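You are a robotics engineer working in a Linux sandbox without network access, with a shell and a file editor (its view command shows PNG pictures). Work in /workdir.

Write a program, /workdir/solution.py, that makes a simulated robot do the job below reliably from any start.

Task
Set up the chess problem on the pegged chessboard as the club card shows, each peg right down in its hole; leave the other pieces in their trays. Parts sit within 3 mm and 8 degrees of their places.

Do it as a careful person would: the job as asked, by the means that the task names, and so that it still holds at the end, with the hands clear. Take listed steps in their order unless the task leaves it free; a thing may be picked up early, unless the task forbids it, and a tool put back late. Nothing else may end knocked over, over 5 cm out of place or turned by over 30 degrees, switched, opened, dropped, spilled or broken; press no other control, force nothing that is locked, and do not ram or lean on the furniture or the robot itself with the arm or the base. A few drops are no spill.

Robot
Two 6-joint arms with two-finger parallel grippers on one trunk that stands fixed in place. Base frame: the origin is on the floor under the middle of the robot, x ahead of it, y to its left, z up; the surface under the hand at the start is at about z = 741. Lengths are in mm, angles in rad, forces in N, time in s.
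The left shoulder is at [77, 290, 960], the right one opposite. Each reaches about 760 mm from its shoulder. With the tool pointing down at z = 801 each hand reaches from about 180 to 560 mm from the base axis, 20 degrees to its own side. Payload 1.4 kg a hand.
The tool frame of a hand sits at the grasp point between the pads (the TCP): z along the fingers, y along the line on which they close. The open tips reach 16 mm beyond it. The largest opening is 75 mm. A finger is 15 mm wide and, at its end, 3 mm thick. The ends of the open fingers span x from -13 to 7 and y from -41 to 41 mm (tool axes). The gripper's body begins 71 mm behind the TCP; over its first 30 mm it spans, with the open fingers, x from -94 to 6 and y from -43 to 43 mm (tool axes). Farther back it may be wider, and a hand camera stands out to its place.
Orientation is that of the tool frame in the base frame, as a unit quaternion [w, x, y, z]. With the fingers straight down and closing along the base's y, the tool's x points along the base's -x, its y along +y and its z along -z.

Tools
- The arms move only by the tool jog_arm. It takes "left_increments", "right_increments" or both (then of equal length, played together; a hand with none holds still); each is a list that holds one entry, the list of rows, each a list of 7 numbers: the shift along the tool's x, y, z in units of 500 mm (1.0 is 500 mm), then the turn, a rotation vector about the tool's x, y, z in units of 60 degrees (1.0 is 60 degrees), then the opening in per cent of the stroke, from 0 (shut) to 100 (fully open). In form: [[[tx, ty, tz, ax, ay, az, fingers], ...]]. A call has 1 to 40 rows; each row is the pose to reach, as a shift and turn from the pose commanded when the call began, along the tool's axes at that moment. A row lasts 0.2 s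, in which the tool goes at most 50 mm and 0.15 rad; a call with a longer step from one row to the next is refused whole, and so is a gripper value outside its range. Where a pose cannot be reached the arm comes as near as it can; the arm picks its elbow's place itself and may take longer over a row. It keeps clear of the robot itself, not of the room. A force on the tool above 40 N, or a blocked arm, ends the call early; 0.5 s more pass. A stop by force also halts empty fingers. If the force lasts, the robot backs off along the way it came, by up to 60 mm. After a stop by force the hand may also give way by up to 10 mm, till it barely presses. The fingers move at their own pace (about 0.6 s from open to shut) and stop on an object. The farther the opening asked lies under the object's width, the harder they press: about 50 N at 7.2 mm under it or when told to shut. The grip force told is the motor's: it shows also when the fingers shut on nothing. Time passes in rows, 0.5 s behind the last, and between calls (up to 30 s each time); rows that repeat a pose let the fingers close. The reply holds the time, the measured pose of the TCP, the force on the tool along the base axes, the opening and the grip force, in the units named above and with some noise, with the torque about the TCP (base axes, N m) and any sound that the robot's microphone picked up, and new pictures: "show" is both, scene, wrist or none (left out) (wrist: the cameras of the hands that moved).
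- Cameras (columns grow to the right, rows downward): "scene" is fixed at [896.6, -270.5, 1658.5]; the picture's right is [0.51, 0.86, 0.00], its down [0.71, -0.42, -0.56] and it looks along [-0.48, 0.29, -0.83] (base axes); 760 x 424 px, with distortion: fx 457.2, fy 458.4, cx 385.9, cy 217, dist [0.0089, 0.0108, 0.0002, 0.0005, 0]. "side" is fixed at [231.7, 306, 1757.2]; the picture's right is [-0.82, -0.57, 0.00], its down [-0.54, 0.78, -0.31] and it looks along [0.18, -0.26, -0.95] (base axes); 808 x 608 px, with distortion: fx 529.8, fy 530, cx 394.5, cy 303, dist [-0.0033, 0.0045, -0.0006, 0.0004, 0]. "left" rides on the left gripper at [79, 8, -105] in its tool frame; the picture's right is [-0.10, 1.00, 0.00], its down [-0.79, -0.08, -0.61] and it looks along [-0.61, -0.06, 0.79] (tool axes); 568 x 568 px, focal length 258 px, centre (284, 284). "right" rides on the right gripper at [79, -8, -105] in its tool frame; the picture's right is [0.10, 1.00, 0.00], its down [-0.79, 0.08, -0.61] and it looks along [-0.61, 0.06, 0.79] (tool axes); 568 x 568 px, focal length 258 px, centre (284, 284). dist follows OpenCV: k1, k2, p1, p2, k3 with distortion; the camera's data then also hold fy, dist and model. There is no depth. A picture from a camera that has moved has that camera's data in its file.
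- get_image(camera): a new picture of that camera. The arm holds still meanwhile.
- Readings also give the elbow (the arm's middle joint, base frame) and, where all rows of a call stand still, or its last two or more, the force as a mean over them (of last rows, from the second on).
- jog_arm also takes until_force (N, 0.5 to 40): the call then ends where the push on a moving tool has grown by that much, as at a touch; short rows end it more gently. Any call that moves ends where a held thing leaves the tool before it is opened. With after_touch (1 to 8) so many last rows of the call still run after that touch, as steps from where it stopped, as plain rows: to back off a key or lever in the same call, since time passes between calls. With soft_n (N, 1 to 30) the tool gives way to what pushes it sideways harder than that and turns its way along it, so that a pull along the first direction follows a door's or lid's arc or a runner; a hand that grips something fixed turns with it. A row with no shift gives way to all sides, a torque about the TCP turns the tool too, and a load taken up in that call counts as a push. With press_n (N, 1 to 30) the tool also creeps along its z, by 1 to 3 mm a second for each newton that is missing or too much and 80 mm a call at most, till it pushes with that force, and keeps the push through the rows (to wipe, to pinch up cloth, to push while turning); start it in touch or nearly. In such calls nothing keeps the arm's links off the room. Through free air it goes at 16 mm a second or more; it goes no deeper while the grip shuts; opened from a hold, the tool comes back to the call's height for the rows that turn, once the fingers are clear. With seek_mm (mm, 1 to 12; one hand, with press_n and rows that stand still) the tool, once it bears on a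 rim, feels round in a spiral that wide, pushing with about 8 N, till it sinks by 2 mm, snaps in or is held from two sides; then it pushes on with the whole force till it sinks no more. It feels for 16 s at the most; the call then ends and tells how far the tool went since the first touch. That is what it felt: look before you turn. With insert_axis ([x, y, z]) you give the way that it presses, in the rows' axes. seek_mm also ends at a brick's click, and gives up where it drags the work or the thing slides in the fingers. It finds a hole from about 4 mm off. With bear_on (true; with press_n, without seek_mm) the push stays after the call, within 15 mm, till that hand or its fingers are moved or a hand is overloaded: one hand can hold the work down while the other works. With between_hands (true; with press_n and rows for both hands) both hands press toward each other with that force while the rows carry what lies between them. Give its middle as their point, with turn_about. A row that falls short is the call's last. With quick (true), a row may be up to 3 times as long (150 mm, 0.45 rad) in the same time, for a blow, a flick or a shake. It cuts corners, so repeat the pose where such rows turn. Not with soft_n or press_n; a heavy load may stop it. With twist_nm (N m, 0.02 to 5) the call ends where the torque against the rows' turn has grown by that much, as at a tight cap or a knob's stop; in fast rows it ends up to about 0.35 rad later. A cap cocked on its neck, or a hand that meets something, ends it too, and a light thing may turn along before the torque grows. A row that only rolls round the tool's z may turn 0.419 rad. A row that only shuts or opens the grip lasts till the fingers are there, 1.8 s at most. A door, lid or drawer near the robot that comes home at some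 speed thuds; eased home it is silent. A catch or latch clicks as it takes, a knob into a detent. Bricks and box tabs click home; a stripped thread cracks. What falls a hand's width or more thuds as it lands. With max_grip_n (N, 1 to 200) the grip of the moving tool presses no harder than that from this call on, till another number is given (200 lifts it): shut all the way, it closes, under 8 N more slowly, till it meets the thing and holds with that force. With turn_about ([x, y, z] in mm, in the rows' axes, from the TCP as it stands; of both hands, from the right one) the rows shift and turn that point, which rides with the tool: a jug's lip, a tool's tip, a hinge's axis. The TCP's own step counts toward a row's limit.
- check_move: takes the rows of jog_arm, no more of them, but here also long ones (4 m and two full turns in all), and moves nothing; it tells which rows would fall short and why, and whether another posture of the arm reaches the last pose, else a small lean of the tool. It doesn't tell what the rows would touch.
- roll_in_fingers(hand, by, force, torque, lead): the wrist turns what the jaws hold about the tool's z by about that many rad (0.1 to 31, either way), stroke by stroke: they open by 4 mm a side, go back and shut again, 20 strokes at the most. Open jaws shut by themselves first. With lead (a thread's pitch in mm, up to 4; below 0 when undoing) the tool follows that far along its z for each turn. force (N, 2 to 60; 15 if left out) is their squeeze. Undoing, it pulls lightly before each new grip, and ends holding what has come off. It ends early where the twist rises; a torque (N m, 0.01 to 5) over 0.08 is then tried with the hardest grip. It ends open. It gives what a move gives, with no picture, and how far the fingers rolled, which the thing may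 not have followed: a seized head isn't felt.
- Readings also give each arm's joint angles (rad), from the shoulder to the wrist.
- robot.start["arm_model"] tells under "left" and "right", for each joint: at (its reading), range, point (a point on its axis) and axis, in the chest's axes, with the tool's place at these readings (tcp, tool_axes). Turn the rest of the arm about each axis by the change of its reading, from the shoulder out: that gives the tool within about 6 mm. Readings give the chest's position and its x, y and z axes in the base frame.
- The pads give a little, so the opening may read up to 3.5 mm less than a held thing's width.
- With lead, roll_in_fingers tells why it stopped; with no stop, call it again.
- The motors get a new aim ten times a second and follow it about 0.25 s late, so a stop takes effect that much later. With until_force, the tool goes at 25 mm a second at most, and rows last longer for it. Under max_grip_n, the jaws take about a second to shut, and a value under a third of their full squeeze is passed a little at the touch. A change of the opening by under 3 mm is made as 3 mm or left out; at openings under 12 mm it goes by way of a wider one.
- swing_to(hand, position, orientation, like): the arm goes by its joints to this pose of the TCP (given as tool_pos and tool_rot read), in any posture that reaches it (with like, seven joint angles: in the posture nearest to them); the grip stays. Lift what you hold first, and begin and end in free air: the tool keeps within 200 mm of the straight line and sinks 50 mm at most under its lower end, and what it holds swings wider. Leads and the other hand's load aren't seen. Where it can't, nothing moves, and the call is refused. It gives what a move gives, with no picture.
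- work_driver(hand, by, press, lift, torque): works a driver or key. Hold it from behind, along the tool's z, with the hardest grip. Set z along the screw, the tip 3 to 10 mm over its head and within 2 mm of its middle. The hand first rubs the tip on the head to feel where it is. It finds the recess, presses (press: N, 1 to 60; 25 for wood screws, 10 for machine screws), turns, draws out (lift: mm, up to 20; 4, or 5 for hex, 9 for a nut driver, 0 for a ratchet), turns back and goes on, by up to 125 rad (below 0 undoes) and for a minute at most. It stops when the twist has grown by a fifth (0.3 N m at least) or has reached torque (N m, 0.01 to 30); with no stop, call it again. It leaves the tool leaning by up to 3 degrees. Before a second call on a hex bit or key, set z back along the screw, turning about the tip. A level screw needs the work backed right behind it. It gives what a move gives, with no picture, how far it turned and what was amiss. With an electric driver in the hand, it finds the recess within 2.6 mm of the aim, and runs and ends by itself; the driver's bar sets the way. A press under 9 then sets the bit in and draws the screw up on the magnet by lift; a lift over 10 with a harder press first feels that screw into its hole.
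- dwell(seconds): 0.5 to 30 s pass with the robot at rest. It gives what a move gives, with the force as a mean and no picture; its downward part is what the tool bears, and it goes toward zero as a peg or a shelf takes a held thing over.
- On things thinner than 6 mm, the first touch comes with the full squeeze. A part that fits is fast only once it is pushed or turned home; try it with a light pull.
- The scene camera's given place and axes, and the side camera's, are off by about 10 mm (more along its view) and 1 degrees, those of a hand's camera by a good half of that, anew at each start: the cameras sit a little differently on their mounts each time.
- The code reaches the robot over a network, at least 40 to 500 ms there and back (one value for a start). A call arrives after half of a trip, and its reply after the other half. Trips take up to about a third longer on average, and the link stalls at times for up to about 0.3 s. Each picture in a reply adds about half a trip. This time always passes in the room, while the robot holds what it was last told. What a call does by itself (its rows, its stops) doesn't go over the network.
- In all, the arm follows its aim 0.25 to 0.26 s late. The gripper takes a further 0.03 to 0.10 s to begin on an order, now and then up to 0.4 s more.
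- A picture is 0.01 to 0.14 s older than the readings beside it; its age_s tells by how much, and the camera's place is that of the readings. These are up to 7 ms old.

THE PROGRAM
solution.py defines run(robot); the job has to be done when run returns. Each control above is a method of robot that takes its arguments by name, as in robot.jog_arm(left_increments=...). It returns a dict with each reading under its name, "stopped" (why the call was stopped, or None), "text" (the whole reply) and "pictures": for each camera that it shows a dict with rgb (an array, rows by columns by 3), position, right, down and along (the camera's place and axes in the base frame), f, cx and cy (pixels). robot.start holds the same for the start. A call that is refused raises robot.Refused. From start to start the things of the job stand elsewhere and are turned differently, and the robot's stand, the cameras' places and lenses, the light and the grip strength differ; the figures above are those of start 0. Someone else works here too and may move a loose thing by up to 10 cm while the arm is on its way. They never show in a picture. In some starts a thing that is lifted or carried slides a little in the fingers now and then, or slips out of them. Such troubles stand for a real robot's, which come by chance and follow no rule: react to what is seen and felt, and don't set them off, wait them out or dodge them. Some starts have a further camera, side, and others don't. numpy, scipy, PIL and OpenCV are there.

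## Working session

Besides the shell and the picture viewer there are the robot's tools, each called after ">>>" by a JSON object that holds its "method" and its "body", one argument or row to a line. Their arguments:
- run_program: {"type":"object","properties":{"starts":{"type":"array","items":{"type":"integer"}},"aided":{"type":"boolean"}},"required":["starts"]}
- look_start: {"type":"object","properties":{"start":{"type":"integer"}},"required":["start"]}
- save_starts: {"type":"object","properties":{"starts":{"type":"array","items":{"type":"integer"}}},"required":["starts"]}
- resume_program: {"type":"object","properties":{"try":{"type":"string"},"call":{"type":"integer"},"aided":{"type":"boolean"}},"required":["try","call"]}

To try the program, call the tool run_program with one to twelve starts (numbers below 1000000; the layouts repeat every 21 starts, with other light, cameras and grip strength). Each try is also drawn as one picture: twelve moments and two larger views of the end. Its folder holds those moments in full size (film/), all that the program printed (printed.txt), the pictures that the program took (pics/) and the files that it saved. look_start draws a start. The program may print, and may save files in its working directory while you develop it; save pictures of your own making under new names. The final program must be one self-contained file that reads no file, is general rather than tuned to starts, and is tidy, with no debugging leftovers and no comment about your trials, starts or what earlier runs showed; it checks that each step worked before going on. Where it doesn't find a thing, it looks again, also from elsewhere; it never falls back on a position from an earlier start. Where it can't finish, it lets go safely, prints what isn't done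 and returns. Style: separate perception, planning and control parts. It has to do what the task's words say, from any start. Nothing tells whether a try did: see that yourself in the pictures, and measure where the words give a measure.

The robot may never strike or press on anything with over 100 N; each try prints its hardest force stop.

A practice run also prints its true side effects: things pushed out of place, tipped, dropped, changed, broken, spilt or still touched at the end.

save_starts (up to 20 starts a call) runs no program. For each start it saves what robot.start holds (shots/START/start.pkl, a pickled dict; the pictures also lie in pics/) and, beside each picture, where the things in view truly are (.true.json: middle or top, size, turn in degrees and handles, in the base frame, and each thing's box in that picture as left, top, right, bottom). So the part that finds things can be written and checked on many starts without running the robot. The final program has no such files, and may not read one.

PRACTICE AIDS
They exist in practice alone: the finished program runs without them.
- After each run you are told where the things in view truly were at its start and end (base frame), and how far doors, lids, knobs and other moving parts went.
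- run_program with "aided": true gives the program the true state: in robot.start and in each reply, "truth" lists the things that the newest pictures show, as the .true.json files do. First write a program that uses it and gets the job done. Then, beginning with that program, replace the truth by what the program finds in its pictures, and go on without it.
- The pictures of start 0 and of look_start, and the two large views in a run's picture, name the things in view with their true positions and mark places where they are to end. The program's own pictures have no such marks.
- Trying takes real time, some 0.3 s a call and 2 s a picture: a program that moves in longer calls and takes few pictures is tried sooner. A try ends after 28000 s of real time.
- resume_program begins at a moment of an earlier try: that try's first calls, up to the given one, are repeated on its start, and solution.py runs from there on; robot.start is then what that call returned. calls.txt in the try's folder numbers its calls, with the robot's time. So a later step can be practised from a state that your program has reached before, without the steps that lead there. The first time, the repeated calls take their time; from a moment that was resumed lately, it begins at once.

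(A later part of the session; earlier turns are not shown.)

```bash
cd /workdir; grep -c "PLAN" runs/02[3-9]*/notes.txt | awk -F: '{s+=$2}END{print s, "plans"}'; grep -h "PLAN.* s 4.0 " runs/02[3-9]*/notes.txt | wc -l; for f in runs/02[3-9]*/notes.txt; do awk -v f=$f '/PLAN/{p=$0} /  held/{h=$0} /SETBACK.*(held thing left|isn.t in the fingers)/{gsub(/ +/," ",p); gsub(/ +/," ",h); sub(/\[[^]]*\] tilt.*risk/,"",p); print f, p; print "    ", substr(h,1,90); print "    ", substr($0,1,80)}' $f; done; grep -h "PLAN.* s 4.0 " runs/02[3-9]*/notes.txt | sed 's/  */ /g; s/\[[^]]*\] tilt.*risk//; s/ to .*//'
```

```text
637 plans
27
runs/023_start13/notes.txt [407] PLAN T white knight  5.6 left s 35 open 44 [548.8 133.1 764.4] tilt 32 head 53 roll -2 skew 15 pad [ 2.3 0. 12. ] to [331.1 -92.1 748.8]
     [317] held 0.67/0.68 open 11.3 pivot [-2.2 0.1 4.2] gamma 31 out 1 dtip [-0.2 -0. -0. ] ti
     [424] SETBACK the white knight isn't in the fingers
runs/023_start13/notes.txt [529] PLAN H white queen  1.6 left s 53.5 open 34 [334.9 23.4 759. ] tilt -33 head -120 roll -0 skew 0 pad [-2.6 -0. 10.5] to [580.8 -42.2 783.1]
     [543] held 0.77/0.79 open 14.8 pivot [-4. -0.1 13.3] gamma 59 out 2 dtip [-2. -2. 3.8] til
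     [545] SETBACK the left arm stopped short (stopped in row 8 (left hand): the held
runs/023_start16/notes.txt [141] PLAN T black rook  6.2 right s 26 open 21 [ 474.2 -146.1 766.5] tilt 27 head 1 roll -7 skew -0 pad [ 2.3 0. 12. ] to [355.8 148.3 750.1]
     
     [154] SETBACK the right arm stopped short (stopped in row 7 (right hand): the he
runs/023_start16/notes.txt [760] PLAN H white queen  1.6 left s 53.5 open 34 [359.8 175.8 760. ] tilt -31 head 94 roll -0 skew 0 pad [-2.6 -0. 10.5] to [597.8 96.6 783.1]
     [774] held 0.74/0.77 open 14.9 pivot [-4.4 0.2 12.9] gamma 60 out -4 dtip [-2.1 3.7 2.6] t
     [776] SETBACK the left arm stopped short (stopped in row 7 (left hand): the held
runs/023_start17/notes.txt [540] PLAN H white king  3.1 left s 54 open 48 [397.1 431.5 765.4] tilt -28 head -101 roll 1 skew -30 pad [-3.2 -0. 12. ] to [444.8 57.6 787.5]
     [531] held 0.68/0.63 open 10.8 pivot [-2.8 -0.2 4.2] gamma 18 out -0 dtip [-0.1 -0.4 0. ] 
     [549] SETBACK the left arm stopped short (stopped in row 2 (left hand): the held
runs/023_start20/notes.txt [605] PLAN H white king  2.0 left s 54 open 32 [423.7 313.3 763.9] tilt -25 head 91 roll 0 skew 0 pad [-2.6 -0. 10.5] to [542.1 72. 787.5]
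     [479] held 0.65/0.64 open 15.2 pivot [ 2.9 -0.2 7.9] gamma 62 out -2 dtip [ 0.2 -0.3 0.3] 
     [617] SETBACK the left arm stopped short (stopped in row 4 (left hand): the held
runs/023_start6/notes.txt [353] PLAN H white knight  2.8 left s 35 open 37 [328.8 165.7 758. ] tilt -36 head 93 roll -0 skew -0 pad [-2.6 0. 10.5] to [593.8 -30.7 777.4]
     [343] held 0.73/0.73 open 47.9 pivot [ 0.5 -0.6 9.9] gamma 166 out 56 dtip [ 2.4 -0.5 -0.6
     [368] SETBACK the left arm stopped short (stopped in row 7 (left hand): the held
runs/025_start23/notes.txt [462] PLAN T white queen  4.3 left s 53.5 open 41 [614. 471.7 766.2] tilt 36 head -21 roll 1 skew -15 pad [ 3.4 0. 13.9] to [316.4 68.7 750. ]
     [480] held 0.32/0.48/0.50/0.19/0.50/0.18 open 10.4 pivot [-11.1 -0.2 8.3] gamma 128 out -1
     [486] SETBACK the left arm stopped short (stopped in row 3 (left hand): the held
runs/025_start39/notes.txt [195] PLAN H black king  1.9 left s 54 open 32 [375.6 135.7 761.7] tilt -29 head -91 roll -0 skew 0 pad [-4.1 0. 12.9] to [671.3 -63.2 787.5]
     [206] held 0.75/0.75 open 13.3 pivot [-3.6 -0.2 12.7] gamma 63 out 1 dtip [ 0. -1.2 0.8] t
     [208] SETBACK the left arm stopped short (stopped in row 10 (left hand): the hel
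runs/025_start40/notes.txt [64] PLAN T black king  5.7 right s 4.0 open 18 [ 578.7 -303.3 768.2] tilt 13 head -13 roll 0 skew 0 pad [ 4.1 0. 12.4] to [362.6 77.1 749.4]
     [77] held 0.68/0.70 open 4.6 pivot [ 4.4 -0.1 12.8] gamma -79 out 0 dtip [ 0.3 -0.1 0.5] t
     [79] SETBACK the right arm stopped short (stopped in row 4 (right hand): the hel
runs/026_start26/notes.txt [574] PLAN H white knight  10.2 left s 35 open 54 [655.7 513. 779. ] tilt 30 head -2 roll 1 skew 29 pad [ 3.4 0. 13.9] to [468.6 112.8 777.4]
     [409] held 0.76/0.76 open 11.3 pivot [-0.2 0.1 3.4] gamma 24 out 0 dtip [-1. 0.6 0.4] tilt
     [592] SETBACK the white knight isn't in the fingers
runs/026_start39/notes.txt [181] PLAN H black king  1.9 left s 54 open 32 [377.9 135.8 761.7] tilt -28 head -90 roll -0 skew 0 pad [-4. -0. 12.9] to [671.2 -63.3 787.5]
     [194] held 0.76/0.76 open 13.3 pivot [-3.6 -0.1 13.6] gamma 64 out -1 dtip [0.3 0.5 1. ] t
     [196] SETBACK the left arm stopped short (stopped in row 6 (left hand): the held
runs/028_start100/notes.txt [519] PLAN H white queen  1.6 left s 53.5 open 34 [344.5 127.6 760.8] tilt -35 head -120 roll 0 skew -0 pad [-3.3 0. 11.4] to [596.8 99.6 783.1]
     [507] held 0.82/0.83 open 11.0 pivot [ 3.2 -0.1 14.7] gamma -47 out 2 dtip [ 0. -0.8 1.1] 
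     [536] SETBACK the left arm stopped short (stopped in row 4 (left hand): the held
runs/028_start101/notes.txt [445] PLAN H white queen  4.3 left s 53.5 open 39 [595.2 520.1 766.8] tilt -28 head -89 roll -1 skew 30 pad [-4. -0. 12.9] to [547.5 168.9 783.1]
     [431] held 0.74/0.75 open 16.2 pivot [-3.7 0.9 12.2] gamma 54 out 10 dtip [0. 1.1 0. ] til
     [462] SETBACK the left arm stopped short (stopped in row 4 (left hand): the held
runs/028_start107/notes.txt [96] PLAN T black king  6.2 right s 4.0 open 18 [ 592.7 -247. 768.4] tilt 21 head -5 roll 0 skew 0 pad [ 3.8 -0. 12.4] to [318.2 69.3 749.4]
     
     [108] SETBACK the right arm stopped short (stopped in row 4 (right hand): the he
runs/029_start118/notes.txt [314] PLAN T white knight  8.3 left s 4.0 open 10 [561.2 148.9 768.9] tilt 21 head 21 roll 0 skew -0 pad [ 3.9 0. 12.5] to [330.7 -92.5 748.8]
     [327] held 0.77/0.78 open 4.7 pivot [ 4.8 0. 11.7] gamma -73 out 0 dtip [ 1. -0. -0.6] til
     [329] SETBACK the left arm stopped short (stopped in row 7 (left hand): the held
runs/029_start131/notes.txt [509] PLAN T black king  5.0 right s 41 open 32 [ 621.5 -192.7 766.9] tilt 28 head 34 roll 1 skew -15 pad [ 3.4 0. 13.9] to [345.4 109.9 749.4]
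     [495] held 0.73/0.73 open 15.6 pivot [-0.3 1.1 14.8] gamma -26 out -10 dtip [-0.3 0.7 -0.5
     [523] SETBACK the right arm stopped short (stopped in row 3 (right hand): the he
[349] PLAN T white knight  6.9 left s 4.0 open 13 [534. 146.6 769.3] tilt 13 head 18 roll 0 skew 0 pad [ 4.3 -0. 12.6]
[76] PLAN T black rook  4.6 right s 4.0 open 18 [ 447.6 -146.2 768.9] tilt 11 head -3 roll -0 skew -0 pad [-4.8 0. 14.4]
[64] PLAN T black king  5.7 right s 4.0 open 18 [ 594.8 -246.4 768. ] tilt 13 head -4 roll 0 skew 0 pad [ 4.1 0. 12.4]
[248] PLAN T black rook  4.8 right s 4.0 open 18 [ 447.8 -261. 768.1] tilt 13 head -96 roll 0 skew -0 pad [-4.6 0. 14.4]
[410] PLAN T white knight  6.8 left s 4.0 open 18 [517.4 589.8 775.8] tilt 19 head 94 roll -13 skew 0 pad [-4.4 -0. 14.7]
[64] PLAN T black king  5.7 right s 4.0 open 18 [ 578.7 -303.3 768.2] tilt 13 head -13 roll 0 skew 0 pad [ 4.1 0. 12.4]
[76] PLAN T black rook  4.7 right s 4.0 open 18 [ 447.5 -146.1 768.9] tilt 16 head -3 roll -0 skew 0 pad [-4.1 0. 14.8]
[508] PLAN T black pawn  6.1 right s 4.0 open 18 [ 572.5 -405.1 761.8] tilt 17 head -88 roll -0 skew -0 pad [-5.7 -0. 13. ]
[64] PLAN T black king  5.7 right s 4.0 open 18 [ 580.9 -303.3 768.2] tilt 13 head -13 roll 0 skew -0 pad [ 4.2 -0. 12.4]
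[258] PLAN T black pawn  5.3 right s 4.0 open 18 [543.2 -52.9 761.9] tilt 28 head 96 roll -0 skew 0 pad [-4.8 -0. 14.1]
[313] PLAN T white knight  5.8 left s 4.0 open 18 [522.2 292.7 766.2] tilt 26 head 1 roll -0 skew 0 pad [-5.1 0. 13.8]
[82] PLAN T black rook  4.7 right s 4.0 open 18 [ 449.5 -145.7 768.8] tilt 12 head -3 roll -0 skew -0 pad [-4.7 0. 14.4]
[326] PLAN T black pawn  5.8 right s 4.0 open 18 [ 575.8 -402.4 762.4] tilt 24 head -87 roll -0 skew -0 pad [-5.1 0. 13.8]
[82] PLAN T black king  5.6 right s 4.0 open 18 [ 578.8 -302.8 768.5] tilt 13 head -13 roll 0 skew 0 pad [ 4.2 -0. 12.4]
[305] PLAN T black pawn  5.5 right s 4.0 open 18 [540.9 -52.4 762. ] tilt 28 head 96 roll -0 skew -0 pad [-4.8 0. 14.1]
[69] PLAN T black king  5.6 right s 4.0 open 18 [ 594.9 -247.2 768.5] tilt 13 head -4 roll 0 skew 0 pad [ 4.2 -0. 12.4]
[96] PLAN T black king  6.2 right s 4.0 open 18 [ 592.7 -247. 768.4] tilt 21 head -5 roll 0 skew 0 pad [ 3.8 -0. 12.4]
[126] PLAN T black king  6.8 right s 4.0 open 18 [ 599.3 -248.4 768.1] tilt 12 head -6 roll 7 skew 0 pad [ 4.1 -0. 12.4]
[520] PLAN T white queen  5.5 left s 4.0 open 18 [517.9 286.7 768.4] tilt 11 head 14 roll -14 skew 0 pad [-4.9 -0. 14.4]
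[644] PLAN T white king  4.9 left s 4.0 open 18 [477.6 497.5 769. ] tilt 11 head -87 roll 0 skew -0 pad [-4.8 0. 14.4]
[340] PLAN T white knight  5.8 left s 4.0 open 18 [522.4 293.2 766.6] tilt 26 head 1 roll -0 skew -0 pad [-5.1 -0. 13.8]
[225] PLAN T black rook  4.8 right s 4.0 open 18 [ 451.8 -261.2 768.1] tilt 13 head -95 roll 0 skew -0 pad [-4.6 -0. 14.4]
[356] PLAN T white knight  6.7 left s 4.0 open 18 [508.4 590.4 777. ] tilt 19 head 95 roll -13 skew -0 pad [-4.4 -0. 14.7]
[333] PLAN T black pawn  5.4 right s 4.0 open 18 [ 582.7 -314.2 763.1] tilt 21 head -80 roll -0 skew 0 pad [-5.3 0. 13.4]
[314] PLAN T white knight  8.3 left s 4.0 open 10 [561.2 148.9 768.9] tilt 21 head 21 roll 0 skew -0 pad [ 3.9 0. 12.5]
[76] PLAN T black king  5.7 right s 4.0 open 18 [ 577.1 -303.5 768.4] tilt 13 head -13 roll 0 skew 0 pad [ 4.2 0. 12.4]
[280] PLAN T black pawn  5.5 right s 4.0 open 18 [540.3 -53.2 762.2] tilt 28 head 96 roll -0 skew -0 pad [-4.8 0. 14.1]
```

```bash
cd /workdir && ls && wc -l src/*.py && cat build.sh && cat src/j_grasps.py
```

```text
build.sh
calls
cloth
dev
held
over
pics
runs
shots
solution.py
src
src_023
src_026
src_028
start0
surv
v
   203 src/a_geometry.py
   133 src/b_things.py
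   251 src/c_camera.py
   326 src/d_furniture.py
   395 src/e_pieces.py
    98 src/f_card.py
   156 src/g_scene.py
   166 src/h_clearance.py
    92 src/i_paths.py
   372 src/j_grasps.py
   112 src/k_arm.py
   161 src/l_crew.py
   262 src/m_handling.py
   180 src/n_job.py
  2907 total
#!/bin/bash
# build.sh [extra dev files]
cd /workdir
python - "$@" <<'P'
import glob,sys
s='\n\n\n'.join(open(f).read().strip('\n') for f in sorted(glob.glob('src/[a-z]_*.py')))+'\n'
for f in sys.argv[1:]: s+=open('dev/'+f+'.py').read()+'\n'
open('solution.py','w').write(s);compile(s,'solution.py','exec');print(len(s.splitlines()),'lines')
P
# ======================================================================================
# Planning: grips, and the stops of a piece on its way to its square.
#
# A grip is known by its height on the piece and by its angle: the tool's tilt at which the
# held piece is upright. Far squares are reached only with a large tilt, and a lying piece
# can seldom be taken at such an angle. So it may have to be stood in a spare hole and
# gripped anew there, and before that to be laid down on the table another way round.
# ======================================================================================

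GRIP_HEIGHTS = {"king": (54, 41, 26), "queen": (53.5, 40, 26), "bishop": (41, 34, 26),
                "rook": (40, 35, 26), "pawn": (33, 30, 27), "knight": (35, 30, 25)}
GRIP_ANGLES = np.arange(-160, 161, 4) * DEG
GRIP_DEPTHS = {12.0: 0.0, 8.0: 0.03, 6.0: 0.1, 4.5: 0.3, 3.5: 0.7}  # From the fingertips, with their risks.
LEEWAYS = {9.0: 0.0, 6.0: 0.15, 3.5: 0.5, 2.0: 1.0}  # Between each open pad and the piece, with their risks.
ON_PEG = 4.0  # The height at which pads take the peg.
MOST_LEAN = 22 * DEG
RUN_UP = 5.0  # From the fingers to the piece as a push begins.


def lean_risk(shape, lean):
    """The risk of setting a leaning peg into its hole and letting it swing upright in the fingers."""
    most = MOST_LEAN if shape.round else 0.6 * MOST_LEAN
    return 1.8 * shortfall(-np.abs(lean), -most, -3 * DEG)


def pad_points(axes, depth):
    """Where on the pads (tool frame) to hold a piece: near their lowest corner."""
    inset = min(depth, 8.0)
    x = np.interp(axes[..., 2, 0], [-0.35, 0.35], [TIP_FRONT - inset, TIP_BACK + 0.5 * inset])
    return np.multiply.outer(x, EX) + (FINGERTIP - depth) * UP


def beyond_pad(points):
    """How far points (tool frame) lie outside the pads' outline."""
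    x, z = points[..., 0], points[..., 2] - FINGERTIP
    return np.maximum(np.maximum(z, x - TIP_FRONT), 0.64 * z - 0.77 * (x - TIP_BACK))


def resting_axes(piece):
    """The piece's axes; if it lies, rolled so that y is level."""
    if piece.upright:
        return piece.frame[:3, :3]
    across = unit(np.cross(UP, piece.axis) + 1e-6 * piece.frame[:3, 1])
    return np.c_[np.cross(across, piece.axis), across, piece.axis]


def lying_at(piece, spot, heading):
    axes = about(UP, heading) @ about(EY, piece.shape.resting_tilt) @ about(UP, np.pi / 2)
    frame = pose(axes, spot - axes[:, 2] * piece.shape.length / 2)
    return replace(piece, frame=shifted(frame, UP * (spot[2] - out_of(frame, piece.shape.corners)[:, 2].min())))


@dataclass
class Hold:
    """A way for a hand to take a piece."""
    hand: str
    tool: np.ndarray  # In the piece's frame.
    height: float
    opening: float


class Holds:
    """For one hand and one pose of a piece: the safest tool pose for each grip, and its risk.
    A piece that is only thought to be there may be turned about its axis at will."""

    def __init__(self, room, piece, real):
        self.room, self.piece, self.real = room, piece, real
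        self.heights = *GRIP_HEIGHTS[piece.shape.kind], piece.shape.length / 2, ON_PEG
        self.risk = np.full((len(self.heights), len(GRIP_ANGLES)), np.inf)
        self.tools, self.openings = np.zeros(self.risk.shape + (4, 4)), np.zeros(self.risk.shape)
        if norm(level(piece.middle - shoulder(room.hand))) < 760:
            *body_rows, end_row, peg_row = range(len(self.heights))
            skews = np.array([0, 15, -15, 30, -30, 45, -45] if real and not piece.upright else [0]) * DEG
            for row, skew in itertools.product(body_rows, skews):
                self._try_body(row, skew)
            if not piece.upright:
                self._try_ends(end_row)
                for skew in skews[:5]:
                    self._try_peg(peg_row, skew)

    def _orientations(self, skew):
        """Tool axes with the fingers pointing downward, each with its column, roll and risk."""
        rolls, risks = np.arange(0, 360, 12) * DEG, np.zeros(30)
        if not self.piece.upright:
            aside = np.array([0, 7, -7, 14, -14] if self.real else [0]) * DEG
            rolls, risks = np.r_[aside, aside + np.pi], np.tile(0.8 * (aside / (14 * DEG))**2, 2)
        which, columns = np.indices((len(rolls), len(GRIP_ANGLES))).reshape(2, -1)
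        axes = resting_axes(self.piece) @ about(EX, skew) @ facing(rolls[which], GRIP_ANGLES[columns])
        risks = risks[which] + (skew / (30 * DEG))**2
        if self.real and not self.piece.shape.round:
            off_flank = np.arccos(np.abs(unit(level(axes[:, :, 1] @ self.piece.frame[:3, :3]))[:, 1]).clip(0, 1))
            risks += np.interp(off_flank / DEG, [0, 25, 45, 70, 90], [0, 0.15, 1.0, 0.4, 0.3])
        downward = axes[:, 2, 2] < -0.5
        return axes[downward], columns[downward], risks[downward]

    def _try_body(self, row, skew):
        piece, height = self.piece, self.heights[row]
        axes, columns, risks = self._orientations(skew)
        width = piece.shape.width_at(height)
        for depth, depth_risk in GRIP_DEPTHS.items():
            tools = pose(axes, piece.at(height) - (axes @ pad_points(axes, depth)[..., None])[..., 0])
            foot = carried(inverse(tools), piece.at([15.0])) + np.cross(piece.axis @ axes, EY)[:, None] * [[-6], [6]]
            basic = risks + 0.3 * row + depth_risk + shortfall(beyond_pad(foot).min(1), 0.5, 2.5)
            basic += self.room.posture_risk(tools, 10 if piece.upright else 40)
            for leeway, leeway_risk in LEEWAYS.items():
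                opening = width / np.cos(skew) + 24 * abs(np.tan(skew)) + 2 * leeway
                self._rate(row, columns, tools, basic + leeway_risk, opening, width)

    def _try_ends(self, row):
        """The grip between peg's tip and top. It serves only for laying down, so its columns stand not for
        angles but for the side that the hand comes from."""
        piece, length, corners = self.piece, self.piece.shape.length, self.piece.shape.corners
        ends = piece.at(np.array([0, length]))
        ends[1, 2] = out_of(piece.frame, corners[corners[:, 2] > length - 0.5])[:, 2].max() - 1.5
        heading, tilt = lattice([-90, 90], np.arange(-32, 65, 4))[:, :2].T * DEG
        axes, middle = facing(bearing(piece.axis) + heading, tilt), level(piece.middle) + ends[:, 2].min() * UP
        for depth, depth_risk in GRIP_DEPTHS.items():
            tools = pose(axes, middle - (axes @ pad_points(axes, depth)[..., None])[..., 0])
            basic = 0.3 * row + depth_risk + shortfall(-beyond_pad(carried(inverse(tools), ends)).max(1), 1.5, 4.0)
            basic += self.room.posture_risk(tools, 40)
            for leeway, leeway_risk in LEEWAYS.items():
                opening = min(length + 2 * leeway, FULL_OPENING)
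                self._rate(row, (heading > 0).astype(int), tools, basic + leeway_risk, opening, length)

    def _try_peg(self, row, skew):
        """The grip by the peg, which needs no more room than the piece's foot. It serves only for laying down."""
        piece, width = self.piece, self.piece.shape.width_at(ON_PEG)
        axes, columns, risks = self._orientations(skew)
        for depth, height in itertools.product((7.0, 4.5), ON_PEG - np.arange(0, 7, 1.5)):
            tools = pose(axes, piece.at(height) - (axes @ pad_points(axes, depth)[..., None])[..., 0])
            basic = risks + 0.3 * row + shortfall(-beyond_pad(carried(inverse(tools), piece.at([ON_PEG])))[:, 0], 0.5, 3.0)
            basic += self.room.posture_risk(tools, 40) + 0.5 * (GRIP_ANGLES[columns] < 0)
            for leeway, leeway_risk in list(LEEWAYS.items())[1:]:
                opening = width / np.cos(skew) + 8 * abs(np.tan(skew)) + 2 * leeway
                self._rate(row, columns, tools, basic + leeway_risk, opening, width)

    def _brushing_risk(self, tools, opening):
        fingers = hand_balls(self.room.hand, opening)[:2 * len(FINGER)]
        return 0.3 * shortfall((self.piece.gap(carried(tools, fingers)) - fingers[:, 3]).min(1), 1.5, 4.0)

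    def _blindness_risk(self, tools):
        return 1.5 * self.room.hidden_share(tools, self.piece.core[::3])**2

    def _rate(self, row, columns, tools, basic, opening, width):
        """Enters the tool poses that beat their column's best, trying the likeliest first."""
        measures = (partial(self.room.catching_risk, opening=opening), partial(self._brushing_risk, opening=opening),
                    self._blindness_risk, partial(self.room.risk, balls=hand_balls(self.room.hand, opening + 1, width)))
        order = np.lexsort((basic, columns))
        ranks = np.arange(len(order)) - np.searchsorted(columns[order], columns[order])
        for batch in (order[ranks < 2], order[ranks >= 2]):
            risks = basic[batch]
            for measure in measures:
                hopeful = risks < self.risk[row, columns[batch]] - 0.02
                batch, risks = batch[hopeful], risks[hopeful]
                risks += measure(tools[batch]) if len(batch) else 0
            for k, risk in zip(batch, risks):
                cell = row, columns[k]
                if risk < self.risk[cell]:
                    self.risk[cell], self.tools[cell], self.openings[cell] = risk, tools[k], opening

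    @cached_property
    def putting_risk(self):
        """The risk of bringing the piece into this pose, for each grip that it comes in. At angles
        below zero, the piece's head and the fingers hide its peg from the camera."""
        risk = self.risk - 0.3 * np.arange(len(self.heights))[:, None]
        if self.piece.upright:
            risk[0] = (risk[0] + lean_risk(self.piece.shape, GRIP_ANGLES[:, None] - GRIP_ANGLES)).min(1)
            risk += np.interp(GRIP_ANGLES / DEG, [-20, 0, 16], [2.5, 0.3, 0.0])
        return risk

    def hold(self, cell):
        return Hold(self.room.hand, inverse(self.piece.frame) @ self.tools[cell], self.heights[cell[0]],
                    self.openings[cell])


@dataclass
class Route:
    """The next move of a piece, to a hole or onto the table, and the risk of its whole way."""
    risk: float = np.inf
    hold: Hold = None
    stop: Piece = None


class Router:
    """Finds the safest way of one piece to a hole, with up to two stops between."""

    MOVE_RISK = 1.0

    def __init__(self, scene, eyes, piece, ignore=()):
        self.scene, self.piece, self.tables = scene, piece, {}
        self.rooms = {eye.hand: Room(scene, eye, ignore=[piece, *ignore]) for eye in eyes}

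    def holds(self, stop, hand):
        if (stop, hand) not in self.tables:
            self.tables[stop, hand] = Holds(self.rooms[hand], stop, stop is self.piece)
        return self.tables[stop, hand]

    @property
    def taking_risk(self):
        return min(self.holds(self.piece, hand).risk.min() for hand in HANDS)

    def onward(self, start, goals):
        """The best move from one pose to any of some others, each given with the risk left there."""
        best = Route()
        for hand, (goal, rest) in itertools.product(HANDS, sorted(goals.items(), key=lambda entry: entry[1])):
            taking = self.holds(start, hand)
            if taking.risk.min() + self.MOVE_RISK + rest < best.risk:
                risks = taking.risk + self.holds(goal, hand).putting_risk + self.MOVE_RISK + rest
                if risks.min() < best.risk:
                    best = Route(risks.min(), taking.hold(np.unravel_index(risks.argmin(), risks.shape)), goal)
        return best

    def _is_free(self, spot, radius):
        return all(norm(level(other.middle - spot)) > radius for other in self.rooms["left"].pieces)

    @cached_property
    def spare_holes(self):
        """The piece stood in some free holes along the board's near edge."""
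        holes = sorted(map(self.scene.board.hole, SQUARES), key=lambda hole: hole @ self.scene.board.away)[:8]
        holes = np.array(sorted(holes, key=lambda hole: hole[1]))[[0, 2, 5, 7]]
        holes = np.vstack([holes, holes + 2 * SQUARE * self.scene.board.away])
        holes = holes[cdist(holes, [self.scene.board.hole(square) for square in self.scene.problem]).min(1) > 5]
        return [standing_in(self.piece, hole) for hole in holes if self._is_free(hole, 50)]

    @cached_property
    def table_spots(self):
        """The piece laid on the table in front of the board, in several places and directions."""
        board = self.scene.board
        spots = [board.frame[:3, 3] - (BOARD_HALF + 85) * board.away + aside * np.cross(UP, board.away)
                 for aside in (-70, 70)]
        return [lying_at(self.piece, spot, heading * DEG) for spot in spots if self._is_free(spot, 85)
                for heading in range(0, 360, 30)]

    def route_to(self, goals):
        """The best route to any of some poses."""
        goals = dict.fromkeys(goals, 0.0)
        best = self.onward(self.piece, goals)
        least = self.taking_risk + 2 * self.MOVE_RISK
        for stops in (self.spare_holes, self.table_spots):
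            if best.risk > least:
                goals.update({stop: self.onward(stop, goals).risk for stop in stops if stop not in goals})
                best = self.onward(self.piece, goals)
            least += 0.7
        return best


@dataclass
class Shove:
    """A push with the shut fingers that brings a lying piece to where it can be taken."""
    risk: float = np.inf
    hold: Hold = None
    stroke: np.ndarray = None


def shoved(piece, height, stroke):
    """A lying piece after a push. Pushed aside near an end, it swings round its other end; a round one
    swings less, since it rolls."""
    ends, turn = (PEG_LENGTH + 3, GRIP_HEIGHTS[piece.shape.kind][0]), np.zeros(3)
    if height in ends:
        lever = level(piece.at(height) - piece.at(sum(ends) - height))
        turn = turn_of(aligning(lever, lever + stroke)) * (0.4 if piece.shape.round else 1.0)
    return piece.moved(np.r_[stroke, turn], piece.at(height))


def plan_push(room, piece, height, stroke):
    """The risk and the start pose of the safest push against a lying piece. The fingers have to
    meet it low down, or they ride up over it."""
    heading, tilt, lift = lattice(np.arange(0, 360, 15) * DEG, np.arange(-16, 57, 8) * DEG, [1.5, 4, 7, 10, 13, 14.5]).T
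    axes, balls, way = facing(bearing(stroke) + heading, tilt), hand_balls(room.hand, 0.0), unit(stroke)
    tips, floor = balls[balls[:, 2] > -20], out_of(piece.frame, piece.shape.corners)[:, 2].min()
    bottom = (axes[:, 2] @ tips[:, :3].T - tips[:, 3]).min(1)
    tools = pose(axes, level(piece.at(height) - 30 * way - axes[:, :, 2] * FINGERTIP) + np.outer(floor + lift - bottom, UP))
    tools = tools[joints_for(room.hand, tools)[1] > -40]

    def apart(tools):
        return (piece.gap(carried(tools, tips)) - tips[:, 3]).min(1)

    for _ in range(5):
        tools = shifted(tools, np.outer(apart(tools), way))
    steepness = (apart(shifted(tools, 3 * UP)) - apart(tools)) / 3
    risks = shortfall(-steepness, -0.75, -0.05) * norm(stroke) / 12 + shortfall(-apart(tools), -1.0, -0.5)
    tools, risks = shifted(tools, -RUN_UP * way)[risks < 2], risks[risks < 2]
    if not len(tools):
        return np.inf, None
    along = [shifted(tools, share * (stroke + RUN_UP * way)) for share in np.linspace(0, 1, 2 + int(norm(stroke) / 15))]
    risks += np.max([room.posture_risk(poses, 40) + room.risk(poses, balls) for poses in along], axis=0)
    risks += 0.3 * shortfall(np.min([apart(shifted(tools, rise * UP)) for rise in (0, 4, 8)], axis=0), 1.0, 3.5)
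    return risks.min(), tools[risks.argmin()]


def pushes_on(scene, piece):
    """Heights on a lying piece with directions to push it in: aside, endwise, and endwise along its tray."""
    head, across = GRIP_HEIGHTS[piece.shape.kind][0], resting_axes(piece)[:, 1]
    tray = min(scene.trays, key=lambda tray: tray.gap(piece.middle))
    pushes = [(height, side * across) for height in (PEG_LENGTH + 3, PEG_LENGTH + 0.3 * head, head) for side in (1, -1)]
    for way in (unit(level(piece.axis)), max(DICE @ tray.frame[:3, :3].T, key=lambda way: way @ level(piece.axis))):
        pushes += [(0.0, way), (piece.shape.length, -way)]
    return pushes


def plan_shove(scene, rooms, piece):
    """The shove after which a lying piece is most safely taken; its risk includes that."""

    def wall_gap(lying):
        return scene.ground_gap(out_of(lying.frame, piece.shape.corners) + 2 * UP, 3.0).min()

    best, rooms = Shove(), [room for room in rooms if norm(piece.middle - shoulder(room.hand)) < 780]
    for room, (height, way) in itertools.product(rooms, pushes_on(scene, piece)):
        distance = norm(level(piece.middle - shoulder(room.hand)))
        for length in (10, 18, 32, 50):
            after = shoved(piece, height, length * way)
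            if (wall_gap(shoved(piece, height, (length + 3) * way)) < min(wall_gap(piece) - 0.5, 0.5)
                    or room.piece_gap(out_of(after.frame, piece.shape.corners), 0.0).min() < min(length / 2, 12)):
                break
            risk, tool = plan_push(room, piece, height, length * way)
            risk += max(norm(level(after.middle - shoulder(room.hand))) - max(distance, 590), 0) / 4
            if risk < best.risk:
                risk += min(Holds(room, after, True).risk.min() + length / 100, 5 - length / 30)
            if risk < best.risk:
                best = Shove(risk, Hold(room.hand, inverse(piece.frame) @ tool, height, 0.0), (length + RUN_UP) * way)
    return best


# ======================================================================================
# Planning: putting down a held piece. `grip` is the piece as it lies in the tool's frame.
# ======================================================================================

def orientations(in_tool, in_world, count):
    """Tool axes, all round, that bring a direction in the tool onto one in the world."""
    return about(in_world, np.arange(count) * 2 * np.pi / count) @ aligning(in_tool, in_world)


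def plan_entry(room, grip, height, width, hole, near=None):
    """The safest tool pose with the peg's tip at a hole's mouth, and the opening to let go with.
    The tool keeps these axes till the piece is home. None if there is no such pose."""
    best, least, load = None, np.inf, balls_of([grip])
    tip, pivot, leans = grip.at(0.0), grip.at(height), np.arange(-24, 25, 4) * DEG
    for lean in sorted(leans, key=abs):
        axes = orientations(about(EY, lean) @ grip.axis, UP, 45)
        entry, home = pose(axes, hole - axes @ tip), pose(axes, hole + (height - PEG_LENGTH) * UP - axes @ pivot)
        basic = np.minimum(lean_risk(grip.shape, lean), 2.5) + abs(lean) + np.maximum(
            room.posture_risk(entry, 3), room.posture_risk(home, 10))
        if near is not None:
            basic += angle_between(axes[:, :, 1], near[:3, 1])
        basic += shortfall((room.piece_gap(carried(entry, load), load[:, 3]) - load[:, 3]).min(1), 0, 6)
        basic += 3 * room.hidden_share(entry, hole + np.outer([2, 10, 18, 26], UP))**2
        for leeway, leeway_risk in ((6.0, 0.0), (3.5, 0.3)):
            fit, opening = np.flatnonzero(basic + leeway_risk < least), width + 2 * leeway
            if len(fit):
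                risks = basic[fit] + leeway_risk + np.maximum(
                    room.risk(shifted(entry[fit], -3 * UP), hand_balls(room.hand, width)),
                    room.risk(home[fit], hand_balls(room.hand, width, opening)))
                if risks.min() < least:
                    best, least = (entry[fit[risks.argmin()]], opening), risks.min()
    return best


def plan_laying(room, grip, width, stops):
    """The safest tool pose that lays the held piece down like one of some stops, or None."""
    balls, tools, risks = hand_balls(room.hand, width, width + 12), [], []
    for stop, pitch in itertools.product(stops, np.array([0, 6, -6, 14, -14, 30, -30]) * DEG):
        axes = orientations(grip.axis, about(resting_axes(stop)[:, 1], pitch) @ stop.axis, 90)
        axes = axes[(np.abs(axes[:, 2, 1]) < 0.1) & (axes[:, 2, 2] < 0)]
        lowest = (axes[:, 2] @ out_of(grip.frame, grip.shape.corners).T).min(1)
        drop = np.maximum(lowest - (axes[:, 2] @ balls[:, :3].T - balls[:, 3]).min(1) + 0.7, 0)
        tools.extend(pose(axes, level(stop.middle - axes @ grip.middle) + np.outer(TABLE + drop - lowest, UP)))
        risks.extend(0.15 * drop + 3 * abs(pitch))
    if not tools:
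        return None
    tools = np.array(tools)
    risks += room.posture_risk(tools, 40) + room.risk(tools, balls)
    return tools[risks.argmin()] if np.isfinite(risks.min()) else None
```

```bash
cd /workdir && cat dev/q60.py && ls runs | tail -15
```

```text
from lib import *
c,st=state('029_start123/state_84');S=c.scene
p=[p for p in S.pieces if p.name==('black','rook')][0];S.pieces.remove(p);S.failed_poses=[]
hole=S.board.hole('e8');room=Room(S,c.arms['right'].eye)
H=Holds(room,standing_in(p,hole),False)
for k in np.flatnonzero(np.isfinite(H.risk[0])):
    T=H.tools[0,k];print(round(GRIP_ANGLES[k]/DEG),round(H.risk[0,k],2),into(T,standing_in(p,hole).at(40)),round(bearing(-T[:3,0])/DEG),room.joints(T)[1].round())
for g,piv in ((54,[-2.7,.3,6]),(52,[-1.1,0,5.4]),(59,[-1.8,0,11.9])):
    ax=np.array([-np.sin(g*DEG),0,-np.cos(g*DEG)]);grip=replace(p,frame=pose(aligning(UP,ax),np.array(piv)-40*ax))
    print(g,piv,plan_entry(room,grip,40,15.5,hole) is not None)
    for lean in np.arange(-16,17,8)*DEG:
        axes = orientations(about(EY, lean) @ grip.axis, UP, 45);tip,pivot=grip.at(0.),grip.at(40)
        entry, home = pose(axes, hole - axes @ tip), pose(axes, hole + (40 - PEG_LENGTH) * UP - axes @ pivot)
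        sl=np.minimum(room.joints(entry)[1],room.joints(home)[1]);k=sl.argmax()
        print('  ',round(lean/DEG),'slack',sl.max().round(),'marks',room.marks_seen(shifted(entry,3*UP))[k],room.marks_seen(shifted(home,10*UP))[k],'room',room.risk(home[k:k+1],hand_balls('right',15.5,22.5)))
028_start109
028_start110
028_start29
029_start111
029_start112
029_start114
029_start115
029_start116
029_start117
029_start118
029_start119
029_start120
029_start123
029_start124
029_start131
```

```bash
cd /workdir && export OMP_NUM_THREADS=1 OPENBLAS_NUM_THREADS=1 && cp -r src src_029 && cd dev && time python q60.py | tail -22; cat ed.py; cat lib.py | head -40
```

```text
56 1.17 [ 0.9  0.  11.4] 24 11.0
60 2.27 [ 3.4  0.  13.9] 48 13.0
54 [-2.7, 0.3, 6] False
   -16 slack -66.0 marks 20 21 room [0.]
   -8 slack -31.0 marks 19 19 room [0.]
   0 slack 3.0 marks 16 16 room [0.12]
   8 slack 26.0 marks 8 7 room [inf]
   16 slack 43.0 marks 0 0 room [inf]
52 [-1.1, 0, 5.4] True
   -16 slack -76.0 marks 22 21 room [0.]
   -8 slack -40.0 marks 20 20 room [0.]
   0 slack -6.0 marks 17 15 room [0.]
   8 slack 19.0 marks 12 10 room [inf]
   16 slack 38.0 marks 2 1 room [inf]
59 [-1.8, 0, 11.9] True
   -16 slack -44.0 marks 21 20 room [0.]
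   -8 slack -9.0 marks 18 19 room [0.]
   0 slack 22.0 marks 13 13 room [inf]
   8 slack 42.0 marks 3 2 room [inf]
   16 slack 56.0 marks 0 0 room [inf]
def sub(f,a,b,n=1):
    f='/workdir/'+f;s=open(f).read();assert s.count(a)>=1,(f,a);assert n!=1 or s.count(a)==1,('many',f,a);open(f,'w').write(s.replace(a,b))
import glob,pickle,time,sys,os
for _f in sorted(glob.glob('/workdir/src/[a-z]_*.py')): exec(compile(open(_f).read(),_f,'exec'))
from common import load,truth,save,grid
np.set_printoptions(precision=2,suppress=True,linewidth=200)
def rd(l,h):
    T=tool_at(h,np.delete(np.array(l[h+'_joint angles'],float),2));T[:3,3]=l[h+'_tool_pos'];return T
def mkview(l,h,mount=None,err=None):
    p=l['pictures'][h];T=rd(l,h)
    if mount is None: mount=inverse(T)@pose(rotation(turn_of(np.array([p['right'],p['down'],p['along']]).T)),p['position'])
    return View(p,h,T,l[h+'_grip_width'],T if err is None else err.true_pose(T),mount)
def records(run):
    out=[]
    with open(f'/workdir/runs/{run}/log.pk','rb') as f:
        while True:
            try: out.append(pickle.load(f))
            except (EOFError,pickle.UnpicklingError): return out
def views_of(R):
    V=[]
    for r in R:
        if r['kind']=='view':
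            v=View(dict(rgb=r['rgb'],f=r['f'],cx=r['rgb'].shape[1]/2,cy=r['rgb'].shape[0]/2),r['hand'],r['reading'],r['opening'],r['tool'],r['mount'])
            if r.get('mask') is not None:v.unmasked=np.unpackbits(r['mask']).reshape(v.rgb.shape[:2])
            v.tag=r['tag'];v.n=r['n'];v.located=r['located'];v.truth=r['truth'];V.append(v)
    return V
def scene_of(R):
    r=[r for r in R if r['kind']=='scene'][0];S=Scene();S.board=Board(r['board']);S.trays=sorted([Tray(f) for f in r['trays']],key=lambda t:t.frame[1,3]);return S
def true_frame(t): return pose(about(UP, t['yaw'] * DEG), [*t['centre'][:2], t['foot_top_z'][0]])
def furniture_truth(R):
    T={}
    for r in R:
        for t in (r.get('reply') or {}).get('truth') or []:
            if 'chessboard' in t['name'] or 'chessmen' in t['name']:T.setdefault(t['name'],t)
    return T
def to_world(scene,T,centre):
    names = [n for n in ('pegged chessboard', 'white chessmen tray', 'black chessmen tray') if n in T]
    n = min(names, key=lambda n: norm(np.subtract(T[n]['centre'], centre)))
    F = scene.board.frame if 'board' in n else scene.trays['white' in n].frame
    return out_of(F @ inverse(true_frame(T[n])), centre)
def gam(im,g=.7): return (255*(np.clip(im,0,255)/255)**g).astype('u1')
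def crop(v,c,pieces=(),half=45,size=200,ev=None):
real	0m1.452s
user	0m1.303s
sys	0m0.150s
```

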